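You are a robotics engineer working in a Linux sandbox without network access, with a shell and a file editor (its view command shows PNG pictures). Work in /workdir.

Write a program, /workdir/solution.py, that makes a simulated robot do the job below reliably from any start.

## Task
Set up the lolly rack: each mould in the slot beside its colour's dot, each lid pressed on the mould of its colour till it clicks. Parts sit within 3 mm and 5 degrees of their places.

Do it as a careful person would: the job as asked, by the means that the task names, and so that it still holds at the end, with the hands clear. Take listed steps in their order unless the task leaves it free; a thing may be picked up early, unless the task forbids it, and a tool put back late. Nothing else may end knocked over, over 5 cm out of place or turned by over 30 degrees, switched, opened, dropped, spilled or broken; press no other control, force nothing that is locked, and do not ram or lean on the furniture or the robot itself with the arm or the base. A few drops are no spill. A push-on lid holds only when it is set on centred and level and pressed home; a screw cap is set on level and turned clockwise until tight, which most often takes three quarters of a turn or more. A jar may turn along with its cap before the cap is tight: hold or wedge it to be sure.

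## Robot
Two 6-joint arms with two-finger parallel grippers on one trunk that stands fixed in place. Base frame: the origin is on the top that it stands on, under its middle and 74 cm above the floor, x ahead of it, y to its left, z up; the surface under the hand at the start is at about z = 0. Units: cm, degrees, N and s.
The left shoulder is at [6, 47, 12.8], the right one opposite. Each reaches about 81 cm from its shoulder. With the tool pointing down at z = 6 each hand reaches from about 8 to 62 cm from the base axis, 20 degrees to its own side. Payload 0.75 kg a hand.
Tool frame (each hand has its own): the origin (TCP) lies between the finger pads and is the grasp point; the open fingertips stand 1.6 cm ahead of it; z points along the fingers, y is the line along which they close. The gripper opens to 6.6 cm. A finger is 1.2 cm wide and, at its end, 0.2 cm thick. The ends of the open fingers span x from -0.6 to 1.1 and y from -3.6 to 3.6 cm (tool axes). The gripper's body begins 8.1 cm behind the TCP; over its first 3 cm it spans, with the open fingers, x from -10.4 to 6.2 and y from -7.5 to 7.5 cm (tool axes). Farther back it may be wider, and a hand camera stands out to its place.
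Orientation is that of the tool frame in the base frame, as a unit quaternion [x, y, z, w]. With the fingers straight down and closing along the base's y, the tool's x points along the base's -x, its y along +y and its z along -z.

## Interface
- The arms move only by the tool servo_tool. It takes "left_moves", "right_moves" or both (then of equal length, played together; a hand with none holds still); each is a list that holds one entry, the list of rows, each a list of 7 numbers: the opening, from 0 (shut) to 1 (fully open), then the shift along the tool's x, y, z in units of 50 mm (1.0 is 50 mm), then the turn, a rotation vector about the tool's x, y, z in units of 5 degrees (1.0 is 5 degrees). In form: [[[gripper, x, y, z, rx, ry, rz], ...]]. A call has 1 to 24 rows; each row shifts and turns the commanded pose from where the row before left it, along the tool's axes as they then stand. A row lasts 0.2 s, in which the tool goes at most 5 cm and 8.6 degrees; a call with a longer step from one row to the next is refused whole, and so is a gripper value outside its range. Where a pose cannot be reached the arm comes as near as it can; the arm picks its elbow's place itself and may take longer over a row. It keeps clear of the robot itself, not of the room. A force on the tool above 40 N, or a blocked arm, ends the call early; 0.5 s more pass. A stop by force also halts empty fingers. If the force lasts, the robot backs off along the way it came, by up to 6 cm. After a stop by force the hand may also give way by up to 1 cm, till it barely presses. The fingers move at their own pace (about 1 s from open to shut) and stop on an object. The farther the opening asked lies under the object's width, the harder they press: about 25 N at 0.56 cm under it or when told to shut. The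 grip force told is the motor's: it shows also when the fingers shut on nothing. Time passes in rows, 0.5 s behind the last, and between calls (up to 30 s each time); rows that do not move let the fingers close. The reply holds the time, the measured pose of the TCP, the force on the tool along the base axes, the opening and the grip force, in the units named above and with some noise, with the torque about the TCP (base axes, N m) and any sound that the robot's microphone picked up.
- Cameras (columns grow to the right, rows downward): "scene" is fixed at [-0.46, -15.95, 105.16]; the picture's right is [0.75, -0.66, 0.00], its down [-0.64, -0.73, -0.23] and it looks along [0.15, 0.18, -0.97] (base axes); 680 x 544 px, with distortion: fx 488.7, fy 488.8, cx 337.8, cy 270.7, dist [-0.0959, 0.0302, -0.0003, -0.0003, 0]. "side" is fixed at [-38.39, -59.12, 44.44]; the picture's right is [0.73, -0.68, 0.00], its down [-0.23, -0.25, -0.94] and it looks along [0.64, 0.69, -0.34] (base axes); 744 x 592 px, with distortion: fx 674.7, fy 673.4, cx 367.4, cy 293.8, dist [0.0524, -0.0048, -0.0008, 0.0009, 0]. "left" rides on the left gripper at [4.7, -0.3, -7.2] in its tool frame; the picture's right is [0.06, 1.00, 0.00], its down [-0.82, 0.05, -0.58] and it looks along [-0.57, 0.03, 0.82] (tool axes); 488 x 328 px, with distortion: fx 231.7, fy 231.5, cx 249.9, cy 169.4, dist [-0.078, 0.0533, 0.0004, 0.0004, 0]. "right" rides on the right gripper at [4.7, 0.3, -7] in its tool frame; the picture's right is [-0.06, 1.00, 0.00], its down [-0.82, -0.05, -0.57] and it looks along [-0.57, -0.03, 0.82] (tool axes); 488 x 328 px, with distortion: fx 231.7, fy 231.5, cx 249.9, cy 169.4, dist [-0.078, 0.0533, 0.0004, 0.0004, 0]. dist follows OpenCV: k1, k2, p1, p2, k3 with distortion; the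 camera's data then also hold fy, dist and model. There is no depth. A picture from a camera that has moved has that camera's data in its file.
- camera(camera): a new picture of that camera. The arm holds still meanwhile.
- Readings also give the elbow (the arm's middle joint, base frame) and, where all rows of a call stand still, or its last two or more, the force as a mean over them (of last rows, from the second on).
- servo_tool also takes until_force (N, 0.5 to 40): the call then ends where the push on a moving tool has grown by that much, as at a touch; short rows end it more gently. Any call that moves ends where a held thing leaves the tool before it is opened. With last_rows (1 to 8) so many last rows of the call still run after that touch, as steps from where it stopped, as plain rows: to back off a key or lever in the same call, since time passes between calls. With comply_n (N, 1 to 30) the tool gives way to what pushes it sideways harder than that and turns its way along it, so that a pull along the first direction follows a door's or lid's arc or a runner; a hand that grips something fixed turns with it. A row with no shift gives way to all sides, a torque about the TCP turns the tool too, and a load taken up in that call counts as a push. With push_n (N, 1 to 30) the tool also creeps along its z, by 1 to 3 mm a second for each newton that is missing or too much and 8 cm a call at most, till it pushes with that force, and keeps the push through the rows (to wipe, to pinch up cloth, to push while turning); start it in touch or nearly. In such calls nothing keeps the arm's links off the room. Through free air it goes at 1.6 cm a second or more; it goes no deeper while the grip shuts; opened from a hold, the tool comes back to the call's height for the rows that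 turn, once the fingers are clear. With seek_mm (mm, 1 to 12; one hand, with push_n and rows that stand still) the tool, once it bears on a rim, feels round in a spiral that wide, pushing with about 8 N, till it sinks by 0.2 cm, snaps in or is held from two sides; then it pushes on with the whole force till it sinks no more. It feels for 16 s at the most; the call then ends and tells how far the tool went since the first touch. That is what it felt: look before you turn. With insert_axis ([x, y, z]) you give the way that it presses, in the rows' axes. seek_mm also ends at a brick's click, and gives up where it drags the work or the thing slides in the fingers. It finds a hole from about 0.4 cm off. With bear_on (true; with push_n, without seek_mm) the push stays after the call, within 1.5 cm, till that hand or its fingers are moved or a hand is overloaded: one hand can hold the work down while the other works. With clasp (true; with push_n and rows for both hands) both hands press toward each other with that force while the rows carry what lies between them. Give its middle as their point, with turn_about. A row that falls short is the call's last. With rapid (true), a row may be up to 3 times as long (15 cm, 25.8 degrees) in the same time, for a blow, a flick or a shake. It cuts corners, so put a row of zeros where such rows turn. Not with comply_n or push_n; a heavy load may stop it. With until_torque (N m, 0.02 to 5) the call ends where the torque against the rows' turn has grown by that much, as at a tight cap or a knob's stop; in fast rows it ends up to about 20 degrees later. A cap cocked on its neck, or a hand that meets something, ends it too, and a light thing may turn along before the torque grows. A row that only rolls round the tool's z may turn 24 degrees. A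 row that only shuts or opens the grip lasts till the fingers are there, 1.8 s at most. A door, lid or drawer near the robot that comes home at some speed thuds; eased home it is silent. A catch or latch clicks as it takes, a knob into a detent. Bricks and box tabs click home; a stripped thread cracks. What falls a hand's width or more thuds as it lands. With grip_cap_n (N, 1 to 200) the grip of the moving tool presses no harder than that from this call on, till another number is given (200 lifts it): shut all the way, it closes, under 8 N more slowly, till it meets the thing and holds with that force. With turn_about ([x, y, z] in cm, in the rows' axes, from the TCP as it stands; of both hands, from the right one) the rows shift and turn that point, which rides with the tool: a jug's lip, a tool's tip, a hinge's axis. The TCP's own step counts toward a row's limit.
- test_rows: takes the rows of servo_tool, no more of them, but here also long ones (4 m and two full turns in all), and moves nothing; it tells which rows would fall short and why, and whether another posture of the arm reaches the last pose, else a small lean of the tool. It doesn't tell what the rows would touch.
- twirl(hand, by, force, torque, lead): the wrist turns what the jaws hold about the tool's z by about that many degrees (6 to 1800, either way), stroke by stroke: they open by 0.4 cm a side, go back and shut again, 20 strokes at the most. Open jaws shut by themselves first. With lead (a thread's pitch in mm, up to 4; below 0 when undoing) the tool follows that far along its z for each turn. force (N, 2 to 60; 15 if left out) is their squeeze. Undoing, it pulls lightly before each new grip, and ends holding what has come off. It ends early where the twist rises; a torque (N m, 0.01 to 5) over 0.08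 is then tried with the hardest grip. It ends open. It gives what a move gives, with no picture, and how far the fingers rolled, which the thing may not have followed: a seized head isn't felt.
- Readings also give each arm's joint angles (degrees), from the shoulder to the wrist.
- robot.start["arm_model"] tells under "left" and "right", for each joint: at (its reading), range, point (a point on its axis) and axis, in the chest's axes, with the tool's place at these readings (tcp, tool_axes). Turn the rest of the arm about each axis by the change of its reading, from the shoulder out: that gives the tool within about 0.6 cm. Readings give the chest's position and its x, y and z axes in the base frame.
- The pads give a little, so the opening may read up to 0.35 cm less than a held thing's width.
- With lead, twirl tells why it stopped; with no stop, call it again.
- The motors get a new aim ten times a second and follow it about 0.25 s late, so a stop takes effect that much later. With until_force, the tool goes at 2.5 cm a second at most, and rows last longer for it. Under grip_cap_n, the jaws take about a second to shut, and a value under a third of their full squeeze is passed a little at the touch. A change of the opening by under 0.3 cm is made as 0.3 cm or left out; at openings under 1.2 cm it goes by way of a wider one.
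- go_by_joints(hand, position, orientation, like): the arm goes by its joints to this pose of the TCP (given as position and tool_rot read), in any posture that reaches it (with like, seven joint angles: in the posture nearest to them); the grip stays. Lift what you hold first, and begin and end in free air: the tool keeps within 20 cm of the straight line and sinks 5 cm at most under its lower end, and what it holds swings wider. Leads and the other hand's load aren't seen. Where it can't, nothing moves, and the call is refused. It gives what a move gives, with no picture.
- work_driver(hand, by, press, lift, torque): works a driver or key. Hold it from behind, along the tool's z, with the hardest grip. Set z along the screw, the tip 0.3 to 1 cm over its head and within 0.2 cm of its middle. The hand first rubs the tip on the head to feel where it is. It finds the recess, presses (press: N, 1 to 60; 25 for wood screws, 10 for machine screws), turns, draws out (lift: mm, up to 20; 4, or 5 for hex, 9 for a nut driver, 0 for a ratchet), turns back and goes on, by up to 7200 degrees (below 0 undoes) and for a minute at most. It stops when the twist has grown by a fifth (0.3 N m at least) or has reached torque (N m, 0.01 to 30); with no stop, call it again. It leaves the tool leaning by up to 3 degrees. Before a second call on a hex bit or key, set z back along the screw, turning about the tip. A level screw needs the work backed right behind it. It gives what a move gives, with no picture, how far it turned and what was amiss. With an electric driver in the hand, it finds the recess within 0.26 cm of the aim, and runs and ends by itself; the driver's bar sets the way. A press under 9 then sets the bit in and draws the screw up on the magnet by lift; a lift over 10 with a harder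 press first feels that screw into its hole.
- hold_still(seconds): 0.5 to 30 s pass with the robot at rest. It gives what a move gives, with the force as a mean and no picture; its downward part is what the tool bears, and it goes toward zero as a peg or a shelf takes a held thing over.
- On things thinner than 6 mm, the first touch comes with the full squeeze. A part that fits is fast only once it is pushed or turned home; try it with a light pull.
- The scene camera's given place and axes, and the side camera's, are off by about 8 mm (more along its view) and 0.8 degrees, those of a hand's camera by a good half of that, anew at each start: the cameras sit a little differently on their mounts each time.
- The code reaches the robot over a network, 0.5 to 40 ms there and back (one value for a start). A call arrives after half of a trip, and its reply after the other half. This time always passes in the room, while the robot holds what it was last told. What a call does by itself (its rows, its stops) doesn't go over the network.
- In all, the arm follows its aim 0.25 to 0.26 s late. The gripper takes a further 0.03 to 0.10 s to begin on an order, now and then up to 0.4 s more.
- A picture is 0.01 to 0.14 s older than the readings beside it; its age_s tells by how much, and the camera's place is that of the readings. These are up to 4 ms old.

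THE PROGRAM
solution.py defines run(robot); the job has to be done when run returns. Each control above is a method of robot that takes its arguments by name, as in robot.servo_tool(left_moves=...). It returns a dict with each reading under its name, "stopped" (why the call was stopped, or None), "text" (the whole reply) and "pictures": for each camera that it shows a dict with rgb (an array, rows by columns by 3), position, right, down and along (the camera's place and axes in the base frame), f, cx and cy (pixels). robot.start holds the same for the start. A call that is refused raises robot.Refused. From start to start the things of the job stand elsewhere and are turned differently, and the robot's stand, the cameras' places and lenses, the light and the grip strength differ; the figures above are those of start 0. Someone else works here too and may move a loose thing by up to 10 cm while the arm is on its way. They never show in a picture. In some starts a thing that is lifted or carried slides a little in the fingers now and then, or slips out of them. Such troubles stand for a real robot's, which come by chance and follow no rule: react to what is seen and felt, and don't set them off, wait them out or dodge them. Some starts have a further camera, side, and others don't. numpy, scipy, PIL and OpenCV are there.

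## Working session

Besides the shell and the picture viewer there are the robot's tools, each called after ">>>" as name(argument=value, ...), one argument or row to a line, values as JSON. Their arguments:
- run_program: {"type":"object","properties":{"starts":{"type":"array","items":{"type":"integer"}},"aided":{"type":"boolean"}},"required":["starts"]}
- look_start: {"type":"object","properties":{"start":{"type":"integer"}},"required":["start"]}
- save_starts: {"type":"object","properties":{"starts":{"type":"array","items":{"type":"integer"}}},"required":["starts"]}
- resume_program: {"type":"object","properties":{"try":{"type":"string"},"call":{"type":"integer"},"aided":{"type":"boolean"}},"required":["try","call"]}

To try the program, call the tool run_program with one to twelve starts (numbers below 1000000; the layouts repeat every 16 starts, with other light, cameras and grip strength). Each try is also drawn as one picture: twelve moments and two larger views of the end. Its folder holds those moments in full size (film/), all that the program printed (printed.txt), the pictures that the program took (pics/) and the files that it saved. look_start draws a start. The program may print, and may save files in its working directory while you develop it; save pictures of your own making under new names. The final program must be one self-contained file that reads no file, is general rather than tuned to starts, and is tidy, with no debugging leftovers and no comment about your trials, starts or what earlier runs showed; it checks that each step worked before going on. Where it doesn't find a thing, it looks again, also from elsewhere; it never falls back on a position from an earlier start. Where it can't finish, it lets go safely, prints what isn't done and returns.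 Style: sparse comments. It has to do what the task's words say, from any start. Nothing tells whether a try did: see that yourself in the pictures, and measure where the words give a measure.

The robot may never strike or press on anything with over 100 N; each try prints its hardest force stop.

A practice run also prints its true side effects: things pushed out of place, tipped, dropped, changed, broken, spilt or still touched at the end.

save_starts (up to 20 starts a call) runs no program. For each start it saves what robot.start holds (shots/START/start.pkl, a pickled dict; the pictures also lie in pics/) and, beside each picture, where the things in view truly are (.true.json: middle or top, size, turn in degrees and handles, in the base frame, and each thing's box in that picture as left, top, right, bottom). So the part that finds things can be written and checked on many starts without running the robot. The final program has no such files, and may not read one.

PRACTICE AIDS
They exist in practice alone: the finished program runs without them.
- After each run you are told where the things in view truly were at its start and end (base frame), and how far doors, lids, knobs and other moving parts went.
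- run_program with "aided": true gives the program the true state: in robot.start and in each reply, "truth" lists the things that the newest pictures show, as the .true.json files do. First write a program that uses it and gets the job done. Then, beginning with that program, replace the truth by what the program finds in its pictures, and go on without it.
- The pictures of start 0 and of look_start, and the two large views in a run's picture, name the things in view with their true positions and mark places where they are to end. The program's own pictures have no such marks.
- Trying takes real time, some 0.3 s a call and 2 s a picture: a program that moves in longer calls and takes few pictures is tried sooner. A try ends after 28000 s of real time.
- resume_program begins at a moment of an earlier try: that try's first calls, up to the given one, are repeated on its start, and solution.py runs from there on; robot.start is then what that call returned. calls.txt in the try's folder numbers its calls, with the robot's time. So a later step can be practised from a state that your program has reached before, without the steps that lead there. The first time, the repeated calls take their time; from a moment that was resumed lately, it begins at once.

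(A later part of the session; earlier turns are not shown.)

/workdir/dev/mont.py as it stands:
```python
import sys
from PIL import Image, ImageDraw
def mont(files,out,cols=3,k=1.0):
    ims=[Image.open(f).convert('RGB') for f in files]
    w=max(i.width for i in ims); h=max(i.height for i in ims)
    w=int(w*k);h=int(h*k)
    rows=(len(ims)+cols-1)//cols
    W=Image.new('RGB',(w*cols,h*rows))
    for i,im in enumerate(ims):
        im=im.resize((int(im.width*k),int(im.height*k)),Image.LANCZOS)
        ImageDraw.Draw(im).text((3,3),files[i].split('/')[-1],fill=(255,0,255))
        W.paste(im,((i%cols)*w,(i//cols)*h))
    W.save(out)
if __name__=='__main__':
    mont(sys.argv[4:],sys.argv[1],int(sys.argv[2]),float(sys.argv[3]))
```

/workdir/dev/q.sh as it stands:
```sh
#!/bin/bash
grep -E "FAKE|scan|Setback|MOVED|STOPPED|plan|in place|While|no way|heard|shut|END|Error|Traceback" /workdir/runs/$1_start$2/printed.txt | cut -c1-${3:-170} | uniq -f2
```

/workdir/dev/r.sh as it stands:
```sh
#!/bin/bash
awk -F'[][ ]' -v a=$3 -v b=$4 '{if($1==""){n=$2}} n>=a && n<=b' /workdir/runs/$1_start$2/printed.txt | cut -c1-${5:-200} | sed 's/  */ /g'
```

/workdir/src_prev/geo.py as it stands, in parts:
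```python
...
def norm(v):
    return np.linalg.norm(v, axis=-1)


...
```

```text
truly, at the start (base frame, cm): lolly rack middle [21.0, -6.9, 4.1], turned 8.0 degrees; red mould middle [34.6, 39.8, 4.4], turned -38.0 degrees; yellow mould middle [46.0, 10.8, 4.4], turned -87.0 degrees; green mould middle [23.0, 10.5, 4.4], turned -61.0 degrees; blue mould middle [33.2, 16.4, 4.4], turned -94.0 degrees; red lid middle [30.2, -35.8, 1.8], turned -101.0 degrees; yellow lid middle [14.3, -20.5, 1.8], turned -49.0 degrees; green lid middle [39.7, -33.6, 1.8], turned -35.0 degrees; blue lid middle [24.7, -19.5, 1.8], turned 49.0 degrees; lid holder middle [27.8, -28.7, 3.4], turned -78.0 degrees; leaflet middle [62.8, -4.5, 13.3], turned -90.0 degrees
truly, at the end (base frame, cm): lolly rack middle [21.0, -6.8, 4.1], turned 8.0 degrees; red mould middle [17.1, -10.5, 5.0], turned -172.0 degrees; yellow mould middle [25.8, -9.1, 5.0], turned -172.0 degrees; green mould middle [16.1, -4.6, 5.0], turned 8.0 degrees; blue mould middle [25.1, -3.2, 5.0], turned -172.0 degrees; red lid middle [17.1, -10.5, 8.9], turned 9.0 degrees; yellow lid middle [25.8, -9.1, 8.9], turned -172.0 degrees; green lid middle [16.1, -4.6, 8.9], turned -172.0 degrees; blue lid middle [25.1, -3.2, 8.9], turned 9.0 degrees; lid holder middle [27.8, -28.7, 3.4], turned -78.0 degrees
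627 1010s]    lean 29 F [ 2.43  1.48 15.01] off [-0.06 -0.14 -0.12 -0.4  -0.03 -0.37] h -0.13
[628 1011s]    lean 0 F [1.76 0.9  0.03] off [ 0.01  0.01  0.03 -0.07 -0.09 -0.04] h -0.10
[631 1014s]    rack right True share 1.00 n 107 moved [-0.03  0.01 -0.01 -0.05  0.03  0.02]
[631 1014s]    see green lid q 0.80 [-0.06 -0.08 -0.07  0.21  0.09 -0.11] true [16.1, -4.6, 8.9] yaw -172.0 tilt 0
The green lid is in place.
[635 1021s]    rack scene True share 1.00 n 143 moved [ 0.03 -0.12  0.02 -0.03 -0.04  0.03]
[635 1021s] survey  
The rack is set up.
........................................................................................................................................................................................................................................................................................................................................................................................................................................................................................................................................................................................................................................................................................................................................................................................................................................................................................................................................................................................................................................................................................................................................................................................................................................................................................................................................................................................................................................................................................................................................................................................................................................................................................................................................................................................................................................................................................................................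....................................................
[635 1021s] END real 1179s cpu 103s setbacks 5

start 120: the program ran to its end; ended at 1087 s after 662 calls; force stops 0; side effects: none; picture: runs/026_start120/film.png
truly, at the start (base frame, cm): lolly rack middle [24.1, -10.9, 4.1], turned 175.0 degrees; red mould middle [35.4, 28.2, 4.4], turned -172.0 degrees; yellow mould middle [26.5, 9.2, 4.4], turned 36.0 degrees; green mould middle [15.3, 9.2, 4.4], turned 180.0 degrees; blue mould middle [36.9, 17.0, 4.4], turned -89.0 degrees; red lid middle [38.9, -28.8, 1.8], turned 26.0 degrees; yellow lid middle [26.6, -46.5, 6.6], turned -168.0 degrees; green lid middle [55.2, -42.9, 1.8], turned -25.0 degrees; blue lid middle [33.2, -39.3, 6.7], turned 52.0 degrees; lid holder middle [39.5, -43.6, 3.4], turned -86.0 degrees; leaflet middle [60.4, -2.5, 13.3], turned -97.0 degrees
truly, at the end (base frame, cm): lolly rack middle [24.0, -10.9, 4.1], turned 175.0 degrees; red mould middle [28.7, -8.2, 5.0], turned -5.0 degrees; yellow mould middle [19.7, -7.6, 5.0], turned 175.0 degrees; green mould middle [28.3, -14.2, 5.0], turned 175.0 degrees; blue mould middle [19.2, -13.5, 5.0], turned -5.0 degrees; red lid middle [28.7, -8.2, 8.9], turned -5.0 degrees; yellow lid middle [19.7, -7.6, 8.9], turned 174.0 degrees; green lid middle [28.3, -14.2, 8.9], turned -5.0 degrees; blue lid middle [19.2, -13.5, 8.9], turned -5.0 degrees; lid holder middle [39.5, -43.7, 3.4], turned -86.0 degrees
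nap
[654 1076s]    lean 21 F [ 1.86 -5.64  9.54] off [-0.07  0.02 -0.03 -0.09 -0.07  0.  ] h -0.03
[655 1077s]    lean 0 F [-0.2   0.25  0.07] off [ 0.   -0.01  0.02  0.16 -0.01  0.  ] h -0.01
[658 1080s]    rack left True share 0.93 n 90 moved [ 0.04 -0.01 -0.01  0.13  0.08  0.25]
[658 1080s]    see red lid q 0.74 [-0.11 -0.04 -0.11  1.59 -0.23  0.01] true [28.7, -8.2, 8.9] yaw -5.0 tilt 0
The red lid is in place.
[662 1087s]    rack scene True share 0.98 n 130 moved [-0.01  0.02 -0.06  0.08 -0.01 -0.03]
[662 1087s] survey  
The rack is set up.
........................................................................................................................................................................................................................................................................................................................................................................................................................................................................................................................................................................................................................................................................................................................................................................................................................................................................................................................................................................................................................................................................................................................................................................................................................................................................................................................................................................................................................................................................................................................................................................................................................................................................................................................................................................................................................................................................................................................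....................................................
[662 1087s] END real 1293s cpu 118s setbacks 7

start 124: the program ran to its end; ended at 1154 s after 728 calls; force stops 0; side effects: none; picture: runs/026_start124/film.png
truly, at the start (base frame, cm): lolly rack middle [26.9, -11.0, 4.1], turned 128.0 degrees; red mould middle [50.4, 21.5, 4.4], turned -174.0 degrees; yellow mould middle [22.0, 8.3, 4.4], turned -92.0 degrees; green mould middle [29.6, 22.0, 4.4], turned -53.0 degrees; blue mould middle [19.7, 35.5, 4.4], turned 108.0 degrees; red lid middle [38.6, -33.1, 6.5], turned 80.0 degrees; yellow lid middle [17.0, -31.3, 1.8], turned 176.0 degrees; green lid middle [48.6, -40.8, 1.8], turned 136.0 degrees; blue lid middle [30.7, -46.3, 1.8], turned 78.0 degrees; lid holder middle [33.9, -38.4, 3.4], turned -92.0 degrees; leaflet middle [59.1, -3.6, 13.3], turned -92.0 degrees
truly, at the end (base frame, cm): lolly rack middle [27.0, -10.9, 4.1], turned 128.0 degrees; red mould middle [32.2, -12.7, 5.0], turned -52.0 degrees; yellow mould middle [26.5, -5.5, 5.0], turned -51.0 degrees; green mould middle [27.5, -16.4, 5.0], turned -52.0 degrees; blue mould middle [21.8, -9.2, 5.0], turned 129.0 degrees; red lid middle [32.2, -12.7, 8.9], turned 128.0 degrees; yellow lid middle [26.5, -5.5, 8.9], turned 129.0 degrees; green lid middle [27.5, -16.4, 8.9], turned 128.0 degrees; blue lid middle [21.8, -9.2, 8.9], turned 129.0 degrees; lid holder middle [33.9, -38.5, 3.4], turned -92.0 degrees
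p
[720 1143s]    lean 29 F [ 2.38  4.5  17.74] off [-0.   -0.01 -0.07  0.21  0.19  0.11] h 0.10
[721 1144s]    lean 0 F [-2.23 -1.23 -0.18] off [-0.04 -0.01  0.1  -0.02  0.26  0.08] h 0.19
[724 1147s]    rack right True share 0.92 n 109 moved [ 0.02 -0.   -0.05  0.03 -0.06  0.03]
[724 1147s]    see red lid q 0.72 [ 0.05 -0.07  0.03  0.13 -0.02 -0.08] true [32.2, -12.7, 8.9] yaw 128.0 tilt 0
The red lid is in place.
[728 1154s]    rack scene True share 1.00 n 214 moved [-0.01  0.    0.04 -0.    0.01 -0.07]
[728 1154s] survey  
The rack is set up.
........................................................................................................................................................................................................................................................................................................................................................................................................................................................................................................................................................................................................................................................................................................................................................................................................................................................................................................................................................................................................................................................................................................................................................................................................................................................................................................................................................................................................................................................................................................................................................................................................................................................................................................................................................................................................................................................................................................................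....................................................
[728 1154s] END real 1332s cpu 106s setbacks 3
```

```bash
cd /workdir; dev/q.sh 026 113 140 | grep -v "shut\|heard"; echo; dev/q.sh 026 117 140 | grep -v "shut\|heard"
```

```text
[39 90s] plan blue mould pick L Hy7 > fit
[41 104s] plan blue mould pick L Hy-7 > fit
[41 104s] FAKE before take blue mould [ 4.12 -1.2   0.  ]
Setback with the blue mould: it was lost from sight.
[50 114s] FAKE unseen blue mould
[54 129s] scan True
[54 129s] plan blue mould pick L Hy45 > set down R Hy0 > fit
[62 145s] plan blue mould pick L Hx36 > set down L Hy7 > fit
Setback with the blue mould: it was lost from sight.
[71 158s] plan blue mould pick L Hy-7 > fit
[83 182s] plan blue mould fit
The blue mould is in place.
[123 241s] plan green mould pick L Hy0 > fit
[136 262s] plan green mould fit
The green mould is in place.
[156 292s] plan yellow mould pick L Hx-21 > fit
[171 318s] plan yellow mould fit
[172 324s] FAKE drop yellow mould at [35.98  9.89 21.05]
Setback with the yellow mould: fake drop.
[182 337s] plan yellow mould None
[184 345s] plan yellow mould pick L Hx-75 > hand over R Ty105 > hand over L Hx-21 > fit
[186 350s] plan yellow mould pick L Hx-45 > set down L Hx-21 > fit
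[196 364s] plan yellow mould fit
The yellow mould is in place.
[220 402s] plan red mould pick L Hy-7 > fit
[233 422s] plan red mould fit
[236 432s] FAKE drop red mould at [19.93 -5.4  19.82]
Setback with the red mould: fake drop.
Setback with the red mould: the left arm has no free way.
The red mould is in place.
[252 456s] plan blue lid pick R Tx120 > hand over L Hy14 > fit
[267 480s] plan blue lid hand over L Hy14 > fit
[285 511s] plan blue lid fit
[287 515s] FAKE slip over the mould blue lid
Setback with the blue lid: fake slip.
[297 529s] FAKE unseen blue lid
[301 538s] scan True
[301 538s] plan blue lid pick R Hx7 > fit
[315 555s] plan blue lid fit
The blue lid is in place.
[334 580s] plan green lid pick R Tx-120 > hand over L Hy7 > fit
[337 586s] plan green lid pick R Tx-90 roll-13+0.0 > hand over L Hy0 > fit
[348 601s] plan green lid hand over L Hy0 > fit
[366 632s] plan green lid fit
The green lid is in place.
[385 658s] FAKE rack hidden from the scene camera
[391 669s] scan True
[391 669s] FAKE unseen yellow lid
[408 706s] scan True
[408 706s] plan yellow lid pick R Tx105 > hand over L Hx28 > fit
[421 722s] plan yellow lid hand over L Hx28 > fit
[437 750s] plan yellow lid fit
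Setback with the yellow lid: it does not go home.
[545 920s] plan yellow lid fit
Setback with the yellow lid: it does not go home.
[677 1120s] plan yellow lid fit
The yellow lid is in place.
[735 1210s] plan red lid pick R Hy0 > fit
[758 1242s] plan red lid fit
The red lid is in place.
[786 1282s] END real 1591s cpu 146s setbacks 8

[35 79s] plan blue mould pick L Hy0 > fit
[47 105s]    STOPPED stopped in row 10 (left hand): the held thing left the tool; the commanded pose is now the measured one
Setback with the blue mould: the left arm was stopped: stopped in row 10 (left hand): the held thing left the tool; the commanded pose is no
[55 114s] plan blue mould pick L Ty105 > hand over R Hy0 > fit
[69 138s] plan blue mould hand over R Hy0 > fit
[85 165s] plan blue mould fit
[87 172s] FAKE drop blue mould at [24.82 -1.72 20.73]
Setback with the blue mould: fake drop.
[97 185s] plan blue mould pick R Hx90 > hand over L Ty120 > hand over R Hy0 > fit
[100 197s] plan blue mould None
Setback with the blue mould: the right hand cannot get at it.
[106 206s] FAKE unseen green mould
[119 244s] scan True
[119 244s] plan green mould pick R Hx14 > fit
[122 255s] plan green mould pick R Hy7 > fit
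[134 272s] plan green mould fit
[135 276s] FAKE drop green mould at [27.54 -9.36 19.4 ]
Setback with the green mould: fake drop.
The green mould is in place.
[148 298s] FAKE unseen yellow mould
[150 307s] scan True
[150 307s] plan yellow mould None
There is no way to bring the yellow mould home for now.
[158 323s] plan red mould pick L Hy7 > set down R Hy0 > fit
[158 323s] FAKE before inspect red mould [2.46 8.97 0.  ]
[162 335s] plan red mould pick L Hy14 > set down R Hy0 > fit
[175 350s] plan red mould set down R Hy0 > fit
[183 366s] plan red mould pick R Hy0 > fit
[199 392s] plan red mould fit
[254 480s]    !!MOVED blue mould [29.6, -1.1, 9.7] -> [29.8, -1.4, 10.8] 79.0 101
Setback with the red mould: it does not go home.
[256 483s]    !!MOVED blue mould [29.8, -1.4, 10.9] -> [29.5, -1.0, 9.5] 82.0 88
[262 490s] plan red mould fit
[278 520s]    !!MOVED blue mould [29.6, -1.0, 9.6] -> [29.7, -1.3, 10.6] 82.0 97
[279 522s]    !!MOVED blue mould [29.7, -1.3, 10.6] -> [29.5, -0.7, 9.5] 82.0 88
[316 583s]    !!MOVED blue mould [29.7, -0.8, 9.8] -> [29.8, -1.1, 10.6] 82.0 99
Setback with the red mould: it does not go home.
[318 587s]    !!MOVED blue mould [29.8, -1.1, 10.7] -> [29.6, -0.7, 9.5] 86.0 88
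[324 594s] plan red mould fit
Setback with the red mould: it does not go home.
[376 684s] plan red mould fit
[416 758s]    !!MOVED blue mould [29.8, -0.7, 9.7] -> [30.0, -0.9, 10.5] 86.0 97
Setback with the red mould: it does not go home.
[418 761s]    !!MOVED blue mould [30.0, -0.9, 10.5] -> [29.8, -0.8, 9.5] 88.0 88
[424 767s] plan red mould fit
[442 803s]    STOPPED stopped in row 15 (right hand): the held thing left the tool; the commanded pose is now the measured one
Setback with the red mould: the right arm was stopped: stopped in row 15 (right hand): the held thing left the tool; the commanded pose is n
[451 818s] plan blue mould None
[454 827s] plan blue mould pick R Tx90 > hand over L Hy7 > fit
[467 842s] plan blue mould hand over L Hy7 > fit
[493 880s] plan blue mould fit
The blue mould is in place.
[516 914s] plan yellow mould pick L Hy0 > fit
[516 914s] FAKE before inspect yellow mould [6.75 4.94 0.  ]
[521 926s] plan yellow mould pick L Hy0 > fit
[531 940s] plan yellow mould fit
The yellow mould is in place.
[545 960s] FAKE rack hidden from the scene camera
[551 972s] scan True
[555 978s] plan red mould pick R Hy0 > fit
Setback with the red mould: it is not where it was.
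[578 1025s] scan True
[578 1025s] plan red mould pick R Hy0 > fit
[580 1029s] plan red mould pick R Hx-28 > set down R Hy0 > fit
[607 1066s] plan red mould fit
[607 1066s] FAKE rack [2.39 2.37 0.  ] 12.419218597142606
Setback with the red mould: the rack is not where it was.
[617 1081s] plan red mould fit
The red mould is in place.
[651 1138s] plan blue lid pick R Tx-90 > hand over L Hy7 > fit
[664 1159s] plan blue lid hand over L Hy7 > fit
[686 1194s] plan blue lid fit
The blue lid is in place.
[716 1236s] FAKE unseen green lid
[742 1287s] scan True
[742 1287s] plan green lid pick R Tx90 > hand over L Hy21 > fit
[759 1309s] plan green lid hand over L Hy21 > fit
[777 1337s] plan green lid fit
The green lid is in place.
[797 1367s] plan yellow lid pick R Tx120 > hand over L Hy7 > fit
[812 1392s] plan yellow lid hand over L Hy7 > fit
[827 1418s] plan yellow lid fit
The yellow lid is in place.
[853 1455s] plan red lid pick R Tx-105 > hand over L Hy21 > fit
[873 1478s] plan red lid hand over L Hy21 > fit
[892 1511s] plan red lid fit
The red lid is in place.
[919 1550s] FAKE rack hidden from the scene camera
[925 1560s] scan True
[925 1560s] END real 1788s cpu 169s setbacks 12
```

```bash
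cd /workdir; dev/r.sh 026 117 199 262 175 | grep -v "rack scene" | head -75
```

```text
[199 392s] held red mould q 0.81 w 2.60 change [-0.11 -0. 0.1 0.32 -0.47 0.29] vs Hy0 [-0.06 -0.02 0.31 0.3 0.1 0.5 ] true [13.8, -6.1, 14.9] yaw -119.0 tilt 1
[199 392s] plan red mould fit
[201 396s] rack right True share 1.00 n 72 moved [ 0.09 0.09 -0.01 -0.32 0.02 0.28]
[201 396s] held red mould q 0.82 w 2.60 change [-0. 0.02 0.03 -0.02 -0.01 0.06] vs Hy0 [-0.06 -0. 0.34 0.28 0.1 0.57] true [33.2, -7.4, 15.8] yaw -68.0 tilt 1
[209 407s] settle 7 calls [ 0.03 -0.02 0.28] -> [ 0.01 -0.02 -0.02 0.27 -0.47 0.04]
[210 407s] rack right True share 0.97 n 83 moved [ 0.06 0.06 -0.03 -0.26 0.12 0.26]
[210 407s] held red mould q 0.79 w 2.60 change [-0. 0.01 0.02 0.01 -0. 0. ] vs Hy0 [-0.07 0.01 0.36 0.3 0.1 0.57] true [33.5, -7.3, 13.2] yaw -68.0 tilt 1
[211 408s] down z 17.0 F [1.5 2.8 1.3] off [-0.03 -0.01 -0.35 -0.04 0.16 0.05]
[212 410s] down z 16.3 F [ 0.4 0.8 -0.5] off [-0.04 0.07 -0.22 0.1 -0.06 0.07]
[213 412s] down z 14.3 F [0.3 1.6 0.6] off [-0.1 0.1 0.07 0.49 -0.11 0.31]
[214 414s] down z 11.9 F [1.9 1.3 9.6] off [ 0.07 0.06 0.54 0.74 -0.79 0.23]
[217 421s] held red mould q 0.82 w 2.60 change [ 0.04 0.02 -0.04 0.06 -1.58 0.18] vs Hy0 [-0.03 0.03 0.32 0.35 -1.48 0.75] true [24.9, -51.7, 27.0] yaw 179.0 tilt 2
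[219 426s] rack right True share 1.00 n 88 moved [ 0.06 0.05 0.01 -0.21 -0.02 0.22]
[219 426s] held red mould q 0.78 w 2.60 change [-0.01 -0. 0.02 -0.03 0. -0.21] vs Hy0 [-0.04 0.03 0.34 0.32 -1.48 0.54] true [33.1, -7.4, 16.0] yaw -68.0 tilt 0
[227 437s] settle 7 calls [-0.09 0. 0.13] -> [-0.07 -0.11 -0.27 0.16 -0.26 -0.03]
[228 437s] rack right True share 0.96 n 99 moved [-0.02 -0.01 -0.01 -0.26 0.07 0.02]
[228 437s] held red mould q 0.78 w 2.60 change [ 0. -0. 0.01 -0.06 -0. 0.23] vs Hy0 [-0.04 0.02 0.35 0.26 -1.49 0.78] true [33.4, -7.4, 13.0] yaw -68.0 tilt 0
[235 446s] settle 7 calls [-0.07 -0.15 -0.21] -> [-0.13 -0.02 -0.38 0.47 -0.41 0.17]
[236 446s] rack right True share 0.99 n 103 moved [ 0.01 -0. -0.03 -0.16 0.11 -0. ]
[236 446s] held red mould q 0.78 w 2.60 change [-0. 0. 0.01 -0.01 0. -0.09] vs Hy0 [-0.04 0.03 0.36 0.25 -1.48 0.69] true [33.4, -7.2, 12.8] yaw -68.0 tilt 1
[237 448s] down z 17.0 F [2. 3. 0.] off [-0. 0.01 -0.37 0.06 0.1 0.04]
[238 449s] down z 16.3 F [2.8 3.5 1. ] off [-0.03 -0.06 -0.35 -0.16 -0.04 0.06]
[239 451s] down z 14.3 F [-0.3 1.2 -0.9] off [-0.14 0.02 0.08 0.32 0.02 0.08]
[240 454s] down z 11.9 F [2.4 0. 9.8] off [ 0.03 0.03 0.62 0.43 -0.44 0.16]
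[243 461s] held red mould q 0.82 w 2.60 change [ 0.01 0.01 0.01 0.18 -1.4 -0.02] vs Hy0 [-0.03 0.04 0.36 0.42 -2.89 0.67] true [24.8, -51.9, 27.1] yaw 179.0 tilt 3
[245 466s] rack right True share 0.99 n 94 moved [ 0.01 0. 0.02 -0.14 0.07 0.02]
[245 466s] held red mould q 0.79 w 2.60 change [-0.01 -0.01 0.01 -0.03 0. -0.19] vs Hy0 [-0.04 0.03 0.38 0.39 -2.89 0.48] true [33.1, -7.4, 16.0] yaw -68.0 tilt 0
[248 470s] settle 2 calls [-0.15 -0.07 0.03] -> [-0.03 0. -0.07 0.12 -0.13 -0. ]
[249 470s] rack right True share 0.94 n 105 moved [-0. 0.02 0.01 -0.17 -0. 0. ]
[249 470s] held red mould q 0.79 w 2.60 change [ 0. 0. 0.01 0. -0. 0.12] vs Hy0 [-0.03 0.03 0.38 0.39 -2.89 0.6 ] true [33.4, -7.3, 13.2] yaw -68.0 tilt 0
[250 472s] down z 17.1 F [2.6 3.1 0.1] off [-0.02 0.03 -0.23 -0.1 0.06 0.14]
[251 474s] down z 16.4 F [2.3 4.1 1.4] off [-0.01 0.01 -0.22 -0.04 0.16 0.06]
[252 476s] down z 14.4 F [ 0.7 0.3 -0.3] off [-0.03 -0.09 0.13 0.05 -0.17 0.03]
[253 478s] down z 12.0 F [-0.5 -1.9 6.6] off [ 0.04 -0.04 0.48 0.5 -0.31 0.11]
[254 480s] !!MOVED blue mould [29.6, -1.1, 9.7] -> [29.8, -1.4, 10.8] 79.0 101
[254 480s] down z 10.0 F [-1.1 -8.9 13.6] off [ 0.43 -0.45 1.65 0.81 -0.9 -0.24]
Setback with the red mould: it does not go home.
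[256 483s] !!MOVED blue mould [29.8, -1.4, 10.9] -> [29.5, -1.0, 9.5] 82.0 88
[261 490s] held red mould q 0.78 w 2.60 change [ 0.29 0.01 -0.08 -0.03 -10.86 -0.25] vs Hy-14 [0.11 0.05 0.29 0.25 0.26 0.42] true [25.7, -51.7, 27.3] yaw 180.0 tilt 
[262 490s] survey bm:29,-1/92 ym:36,14/0 rm:26,-52/13 bl:24,-45/101 gl:44,-40/102 yl:18,-23/103 rl:32,-23/102 
[262 490s] plan red mould fit
```

```bash
cd /workdir; ls runs/026_start117/ov | awk -F_ '$1>=195 && $1<=300' | tr '\n' ' '; echo; ls runs/026_start113/ov | awk -F_ '$1>=430 && $1<=560' | tr '\n' ' '
```

```text
196_right.jpg 199_right.jpg 201_right.jpg 210_right.jpg 217_right.jpg 219_right.jpg 228_right.jpg 236_right.jpg 243_right.jpg 245_right.jpg 249_right.jpg 261_right.jpg 262_scene.jpg 264_right.jpg 273_right.jpg 281_right.jpg 283_right.jpg 292_right.jpg 300_right.jpg 
432_left.jpg 436_left.jpg 440_left.jpg 443_left.jpg 447_left.jpg 452_left.jpg 468_left.jpg 471_left.jpg 475_left.jpg 479_left.jpg 487_left.jpg 495_left.jpg 511_left.jpg 514_left.jpg 518_left.jpg 522_left.jpg 543_left.jpg 545_scene.jpg 548_left.jpg 551_left.jpg 555_left.jpg 
```

```bash
cd /workdir; p=runs/026_start117/ov; q=runs/026_start113/ov; python3 dev/mont.py dev/a.png 2 0.75 $p/210_right.jpg $p/262_scene.jpg $q/452_left.jpg $q/495_left.jpg; dev/r.sh 026 113 437 480 175
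```

```text
[437 750s] plan yellow lid fit
[440 757s] rack left True share 1.00 n 46 moved [-0. 0.02 -0.02 0.01 0.01 0.02]
[440 757s] held yellow lid q 0.73 w 1.66 change [-0.03 0.01 0.12 -0.13 -0. -0.22] vs Hx28 [ 0.1 0.11 0.07 -0.43 -0.63 -0.85] true [29.3, -7.5, 19.0] yaw -13.0 tilt 1
[442 760s] settle 1 calls [-0. 0.22 -0.23] -> [ 0.04 0. -0.19 -0.23 -0.2 0.01]
[443 760s] rack left True share 1.00 n 56 moved [ 0.02 -0.02 -0.01 0.02 0.01 0.01]
[443 760s] held yellow lid q 0.69 w 1.88 change [ 0.02 -0.01 -0.16 0.18 -0.01 0.08] vs Hx28 [ 0.13 0.1 -0.08 -0.25 -0.63 -0.77] true [29.3, -7.6, 15.8] yaw -13.0 tilt 1
[444 763s] down z 17.9 F [ 0. 0.4 -1.4] off [-0.05 0.21 -0.63 0.59 -0.02 -0.2 ]
[445 764s] down z 17.0 F [ 0.2 1.2 -2.1] off [-0.06 0.16 -0.36 0.34 0.11 -0.15]
[446 766s] down z 14.0 F [-1.8 2.6 -0.7] off [ 0.03 0.22 -0.32 0.27 0.1 -0.06]
[447 766s] rack left True share 0.91 n 67 moved [-0.03 0.09 0.03 -0.18 0.04 0.01]
[447 766s] held yellow lid q 0.50 w 1.88 change [-0.12 0.05 0.39 -0.64 -0.01 0.14] vs Hx28 [ 0. 0.15 0.31 -0.89 -0.65 -0.63] true [29.3, -7.5, 10.0] yaw -13.0 tilt 0
[451 773s] settle 4 calls [ 0.05 -0.16 -0.37] -> [ 0.02 0.03 0.06 -0.15 -0.26 -0.07]
[452 773s] rack left True share 0.87 n 66 moved [-0.06 0.12 0.03 -0.09 0.06 -0.03]
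[452 773s] held yellow lid q 0.55 w 1.88 change [-0. 0.01 -0.02 0.02 -0.02 0.22] vs Hx28 [-0. 0.16 0.3 -0.87 -0.67 -0.41] true [29.3, -7.3, 10.4] yaw -13.0 tilt 1
[453 776s] down z 13.1 F [-0.1 0.2 -0.8] off [-0.01 0.13 -0.05 0.13 -0.03 -0.1 ]
[454 778s] lean 5 F [ 1.16 -2.26 4.3 ] off [ 0.01 0.11 -0.01 -0.03 -0.05 -0.26] h 0.24
[455 779s] lean 9 F [ 1.18 -2.57 8.11] off [ 0.02 0.12 0. 0.07 -0.08 0. ] h 0.24
[456 780s] lean 13 F [ 2.58 -4.37 10.67] off [ 0.01 0.13 -0.01 0.07 -0.08 0. ] h 0.23
[457 782s] lean 17 F [ 3.19 -5.39 13.79] off [-0.01 0.15 -0. 0.05 -0.06 0.07] h 0.23
[458 783s] lean 21 F [ 0.87 -2.62 13.6 ] off [-0.02 0.16 -0. 0.05 -0.06 0.07] h 0.23
[459 784s] lean 25 F [ 3.7 -6.91 17.15] off [-0.04 0.18 -0.03 0.05 -0.06 0.07] h 0.20
[460 786s] lean 29 F [ 1.6 -4.7 19.43] off [-0.05 0.22 0. 0.05 -0.06 0.07] h 0.20
[461 787s] lean 33 F [ 2.58 -5.9 23.1 ] off [-0.07 0.22 -0.01 -0.02 -0.01 -0.1 ] h 0.19
[462 788s] lean 37 F [ 2.09 -5.19 25.03] off [-0.08 0.23 -0. -0.02 -0.01 -0.1 ] h 0.19
[463 790s] lean 41 F [ 4.29 -9.75 30.42] off [-0.08 0.21 -0.01 -0.02 0.03 0.06] h 0.18
[464 791s] lean 0 F [ 2.98 -5.72 3.45] off [-0.01 0.05 0.04 -0.25 -0.17 0.22] h 0.22
[468 801s] held yellow lid q 0.77 w 1.88 change [ 0.16 -0.05 -0.4 0.63 0.48 0.26] vs Hx28 [ 0.16 0.11 -0.1 -0.24 -0.19 -0.15] true [23.0, 52.0, 28.7] yaw 90.0 tilt 27
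[471 808s] rack left True share 1.00 n 46 moved [0.01 0.01 0.01 0.01 0.01 0.02]
[471 808s] held yellow lid q 0.74 w 1.88 change [-0.01 0.01 -0.02 0.14 -0.01 -0.3 ] vs Hx28 [ 0.14 0.11 -0.12 -0.1 -0.2 -0.45] true [29.4, -7.2, 19.2] yaw -13.0 tilt 1
[474 812s] settle 2 calls [-0.02 0.21 -0.3 ] -> [ 0.05 0.11 0.09 -0.42 -0.2 0.06]
[475 812s] rack left True share 1.00 n 55 moved [-0.02 0. -0.08 0.05 0.01 0.02]
[475 812s] held yellow lid q 0.70 w 1.88 change [-0. -0. -0. -0.1 -0.01 -0.23] vs Hx28 [ 0.14 0.11 -0.12 -0.2 -0.2 -0.69] true [29.3, -7.5, 16.0] yaw -13.0 tilt 1
[476 815s] down z 17.8 F [ 2.3 -4.4 1.1] off [ 0.06 0.01 -0.37 0.22 -0.1 -0.01]
[477 816s] down z 16.9 F [-0.9 0.8 -1.1] off [ 0.06 0.11 -0.42 0.4 -0.1 0.06]
[478 818s] down z 13.9 F [-0.8 0.2 -1.1] off [ 0.12 0.21 -0.28 0.27 -0.17 0.13]
[479 818s] rack left True share 0.89 n 65 moved [-0.05 0.08 0.05 -0.15 0.07 -0.07]
[479 818s] held yellow lid q 0.53 w 1.88 change [-0.11 0.05 0.35 -0.91 -0.01 -0.18] vs Hx28 [ 0.02 0.16 0.23 -1.1 -0.21 -0.86] true [29.4, -7.4, 10.0] yaw -13.0 tilt 1
```

View /workdir/dev/a.png

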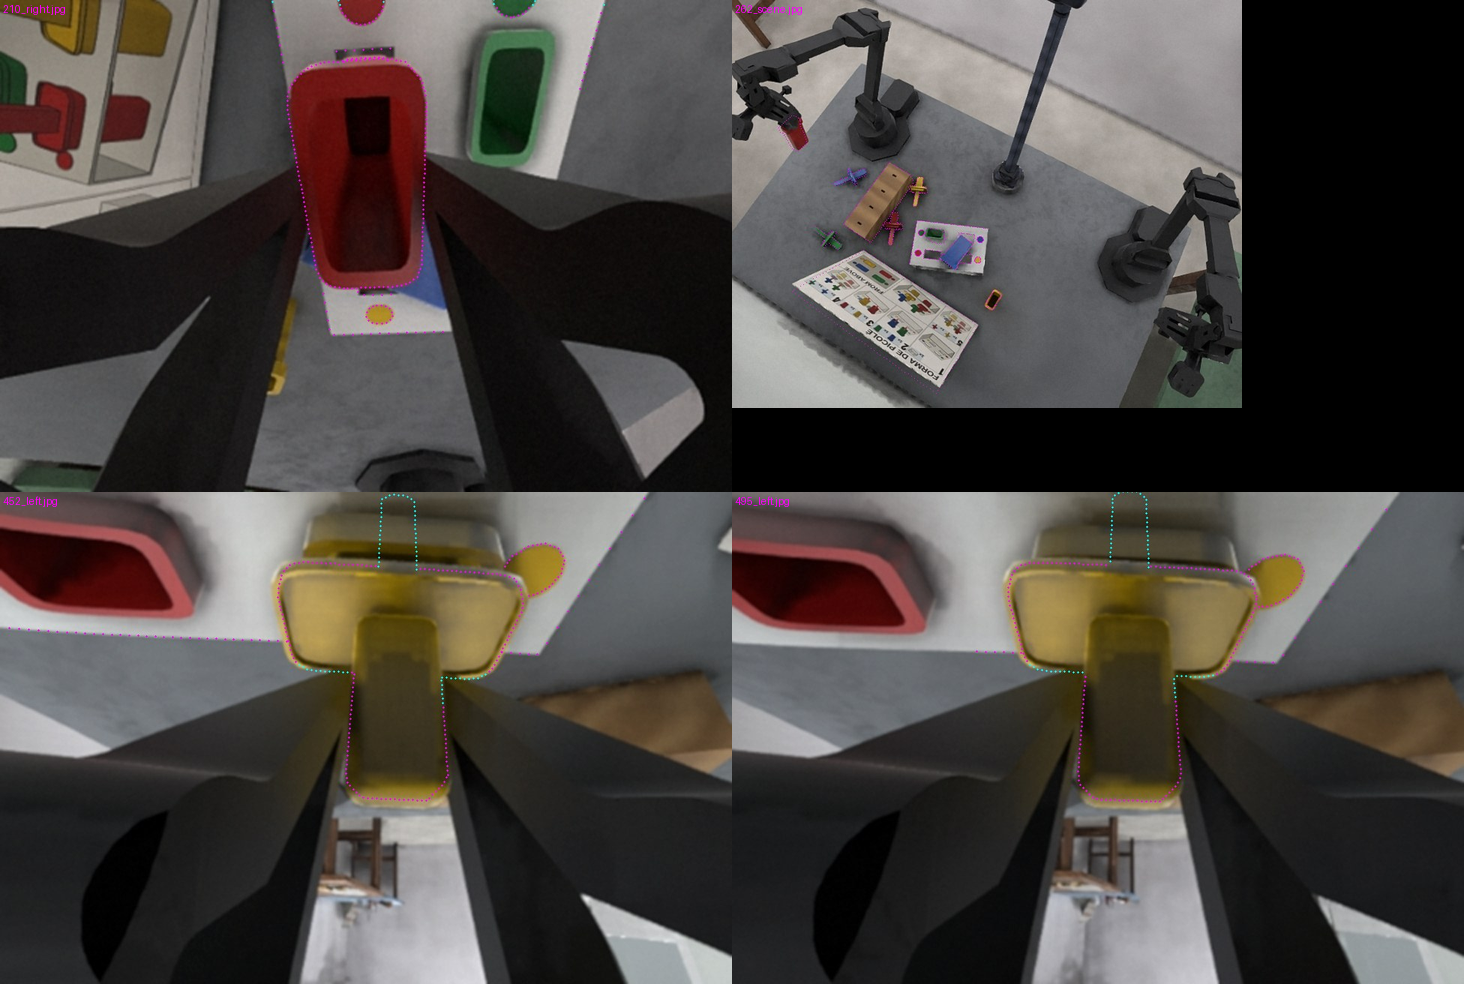

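```bash
cd /workdir; cat > dev/lq3.py <<'E'
import re,glob,sys,numpy as np
rows=[]
for f in sorted(glob.glob('runs/01[7-9]_*/printed.txt')+glob.glob('runs/02[0-9]_*/printed.txt')):
    low=[];base=None;snap=False
    for l in open(f):
        if 'heard' in l and 'snap' in l: snap=True
        m=re.search(r'\[(\d+) .*held (\w+) lid q (\S+) w (\S+) change \[(.*?)\] vs (\S+) \[(.*?)\] true \[(.*?)\]',l)
        if m:
            z=float(m[8].split(',')[2]); ch=np.array(m[5].split(),float)
            if z>11.5: base=float(m[3]); low=[]
            else: low.append((float(m[3]),ch,m[6],m[2]))
        m=re.search(r'\[(\d+) .*lean 0 ',l)
        if m and low:
            rows.append((f[5:-12],int(m[1]),snap,base,low[-1][0],sum(c[1] for c in low)[:3],low[0][2],low[0][3])); low=[]; snap=False
print(len(rows))
for a,b in ((0,.55),(.55,.6),(.6,.65),(.65,.7),(.7,.75),(.75,.8),(.8,1)):
    r=[x for x in rows if a<=x[4]<b]
    if r: print(a,b,len(r),'ok',sum(x[2] for x in r),'dz mean/std',np.mean([x[5][2] for x in r]).round(2),np.std([x[5][2] for x in r]).round(2))
for x in rows:
    if not x[2] or np.linalg.norm(x[5])>0.2: print(x[0],x[1],x[2],x[3],x[4],x[5].round(2),x[6],x[7])
E
python3 dev/lq3.py; dev/r.sh 026 117 362 378 150 | grep -v "down z\|settle"
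```

```text
284
0 0.55 10 ok 2 dz mean/std 0.21 0.11
0.55 0.6 7 ok 4 dz mean/std 0.13 0.13
0.6 0.65 19 ok 17 dz mean/std -0.01 0.07
0.65 0.7 23 ok 16 dz mean/std 0.02 0.25
0.7 0.75 38 ok 37 dz mean/std 0.02 0.06
0.75 0.8 58 ok 57 dz mean/std 0.02 0.1
0.8 1 129 ok 124 dz mean/std 0.02 0.05
017_start32 248 True 0.8 0.73 [-0.19  0.02  0.15] Hy0 blue
017_start33 418 False 0.73 0.55 [-0.1   0.01  0.24] Hx28 yellow
017_start33 453 False 0.64 0.54 [-0.06  0.01  0.08] Hx28 yellow
017_start35 428 False 0.92 0.85 [0.   0.   0.02] Hy21 red
017_start37 389 True 0.73 0.73 [-0.22  0.01  0.11] Hy28 green
017_start37 531 True 0.65 0.75 [-0.23  0.    0.13] Hy28 red
017_start38 468 False 0.63 0.66 [-0.1   0.01 -0.33] Hx14 red
017_start38 499 False 0.7 0.65 [-0.07  0.01  0.01] Hx21 red
017_start40 447 False 0.77 0.67 [-0.04  0.01 -0.01] Hx14 yellow
017_start40 470 True 0.73 0.68 [0.26 0.   1.04] Hx21 yellow
017_start42 215 True 0.82 0.72 [ 0.14  0.01 -0.17] Hx14 blue
017_start43 387 True 0.78 0.75 [0.18 0.01 0.66] Hy21 yellow
017_start46 542 False 0.69 0.6 [0.   0.02 0.05] Hx36 red
018_start51 251 True 0.88 0.87 [-0.02  0.    0.45] Hy0 blue
018_start53 658 True 0.67 0.71 [-0.18  0.    0.15] Hy28 red
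018_start57 330 False 0.76 0.61 [ 0.01  0.01 -0.13] Hx45 green
018_start57 434 False 0.64 0.67 [-0.03  0.   -0.13] Hx45 green
018_start57 623 False 0.92 0.81 [0.   0.02 0.01] Hy7 green
019_start69 511 True 0.66 0.75 [-0.21  0.    0.14] Hy28 red
019_start70 433 False 0.71 0.65 [-0.07  0.01  0.05] Hx21 red
019_start72 419 False 0.69 0.59 [ 0.01  0.01 -0.03] Hx36 green
020_start81 581 False 0.67 0.51 [-0.1  -0.03  0.35] Hx28 yellow
020_start85 590 True 0.64 0.75 [-0.18  0.01  0.14] Hy28 red
020_start86 478 True 0.67 0.61 [-0.17 -0.01  0.17] Hx21 red
020_start89 260 False 0.71 0.69 [-0.01 -0.03  0.  ] Hx7 blue
020_start92 535 False 0.86 0.78 [0.   0.02 0.03] Hy14 yellow
022_start209 396 True 0.74 0.52 [-0.12  0.    0.24] Hx28 yellow
025_start89 78 False 0.84 0.8 [0.   0.02 0.01] Hy0 blue
026_start111 511 False 0.8 0.68 [ 0.46 -0.01 -0.37] Hy0 green
026_start113 464 False 0.69 0.55 [-0.12  0.06  0.37] Hx28 yellow
026_start113 507 False 0.7 0.53 [-0.08  0.05  0.33] Hx28 yellow
026_start113 536 False 0.64 0.49 [-0.11  0.05  0.2 ] Hx28 yellow
026_start113 594 False 0.65 0.52 [-0.13  0.05  0.38] Hx28 yellow
026_start113 632 False 0.66 0.52 [-0.2   0.    0.21] Hx28 yellow
026_start113 668 False 0.62 0.49 [-0.1   0.02  0.12] Hx28 yellow
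026_start113 704 False 0.66 0.53 [-0.07 -0.02  0.06] Hx28 yellow
026_start114 462 False 0.82 0.7 [-0.02 -0.03  0.05] Hy-36 yellow
026_start115 267 True 0.82 0.9 [-0.19 -0.01  0.15] Hy0 blue
026_start124 561 False 0.91 0.88 [-0.01  0.    0.02] Hy0 green
026_start124 586 False 0.9 0.87 [-0.01  0.    0.04] Hy0 green
[364 667s] rack right True share 0.85 n 62 moved [ 0.01 -0.02 0.01 -0.05 0. -0.12]
[364 667s] held red mould q 0.79 w 2.60 change [ 0. 0. -0. 0. 0.01 0.05] vs Hy-36 [-0.03 0.02 0.66 -0.04 2.1 0.89] true [33.5, -6.
Setback with the red mould: it does not go home.
[375 684s] held red mould q 0.77 w 2.60 change [ 0. -0.01 -0.02 -0.08 0.24 -0.03] vs Hy-36 [-0.03 0.01 0.64 -0.13 2.33 0.87] true [27.0, -52
[376 684s] rack scene True share 0.98 n 195 moved [-0.09 0.06 0.04 -0.02 0.03 -0.2 ]
[376 684s] survey bm:29,-1/92 ym:36,14/0 rm:27,-52/33 bl:25,-45/101 gl:44,-40/102 yl:18,-23/103 rl:32,-23/101 
[376 684s] plan red mould fit
[378 692s] rack right True share 0.92 n 86 moved [ 0.06 -0.03 0.01 -0.08 -0.05 0.21]
[378 692s] held red mould q 0.78 w 2.60 change [-0.01 -0. 0.02 -0.03 0.01 0.11] vs Hy-36 [-0.04 0.01 0.66 -0.16 2.35 0.98] true [33.6, -6.
```

```bash
cd /workdir; cat >> dev/lq3.py <<'E'
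import collections
c=collections.defaultdict(lambda:[0,0])
for x in rows: c[x[6]][0]+=1; c[x[6]][1]+=x[2]
print('BY',' '.join('%s:%d/%d'%(k,v[1],v[0]) for k,v in sorted(c.items(),key=lambda kv:(kv[0][:2],int(kv[0][2:])))))
E
python3 dev/lq3.py | grep BY; cat dev/ms2.py; python3 dev/ms2.py 'runs/02[0-6]_*' | tail -30
```

```text
BY Hx-45:4/4 Hx-36:3/3 Hx-7:1/1 Hx7:10/11 Hx14:17/19 Hx21:8/10 Hx28:18/28 Hx36:3/5 Hx45:2/4 Hy-36:1/2 Hy-14:11/11 Hy-7:19/19 Hy0:68/72 Hy7:50/51 Hy14:24/25 Hy21:6/7 Hy28:12/12
import glob,re,sys,numpy as np
np.set_printoptions(precision=2,suppress=True)
R={'mould':[],'lid':[]}
for f in sorted(glob.glob('/workdir/runs/0%s_start*/printed.txt'%sys.argv[1])):
    L=[l for l in open(f).read().splitlines() if not re.search('heard|MOVED',l)]; part=None
    for i,l in enumerate(L):
        m=re.search(r'held (\w+ \w+) q .* vs (\S+)',l)
        if m: part,g=m[1],m[2]
        if 'down z' in l and 'down z' not in L[i-1] and part:
            j=i
            while 'down z' in L[j]: j+=1
            offs=np.array([list(map(float,re.search(r'off \[(.*)\]',x)[1].split())) for x in L[i:j]])
            z=[float(re.search(r'z ([\d.]+)',x)[1]) for x in L[i:j]]
            if j-i>=2 and z[0]>14: R[part.split()[1]].append((offs[:2],j-i,f.split('/')[-2],l.split()[0]))
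for k,v in R.items():
    a=np.array([x[0] for x in v]); blocked=(a[:,1,2]>0.5)
    print(k,len(a),'blocked',blocked.sum())
    for name,s in (('ok',~blocked),('blocked',blocked)):
        if s.any(): print(' ',name,'rms1',a[s,0].std(0),'rms2',a[s,1].std(0),'rms diff',(a[s,1]-a[s,0]).std(0),'mean',a[s,0].mean(0))Traceback (most recent call last):
  File "/workdir/dev/ms2.py", line 16, in <module>
    a=np.array([x[0] for x in v]); blocked=(a[:,1,2]>0.5)
                                            ~^^^^^^^
IndexError: too many indices for array: array is 1-dimensional, but 3 were indexed
```

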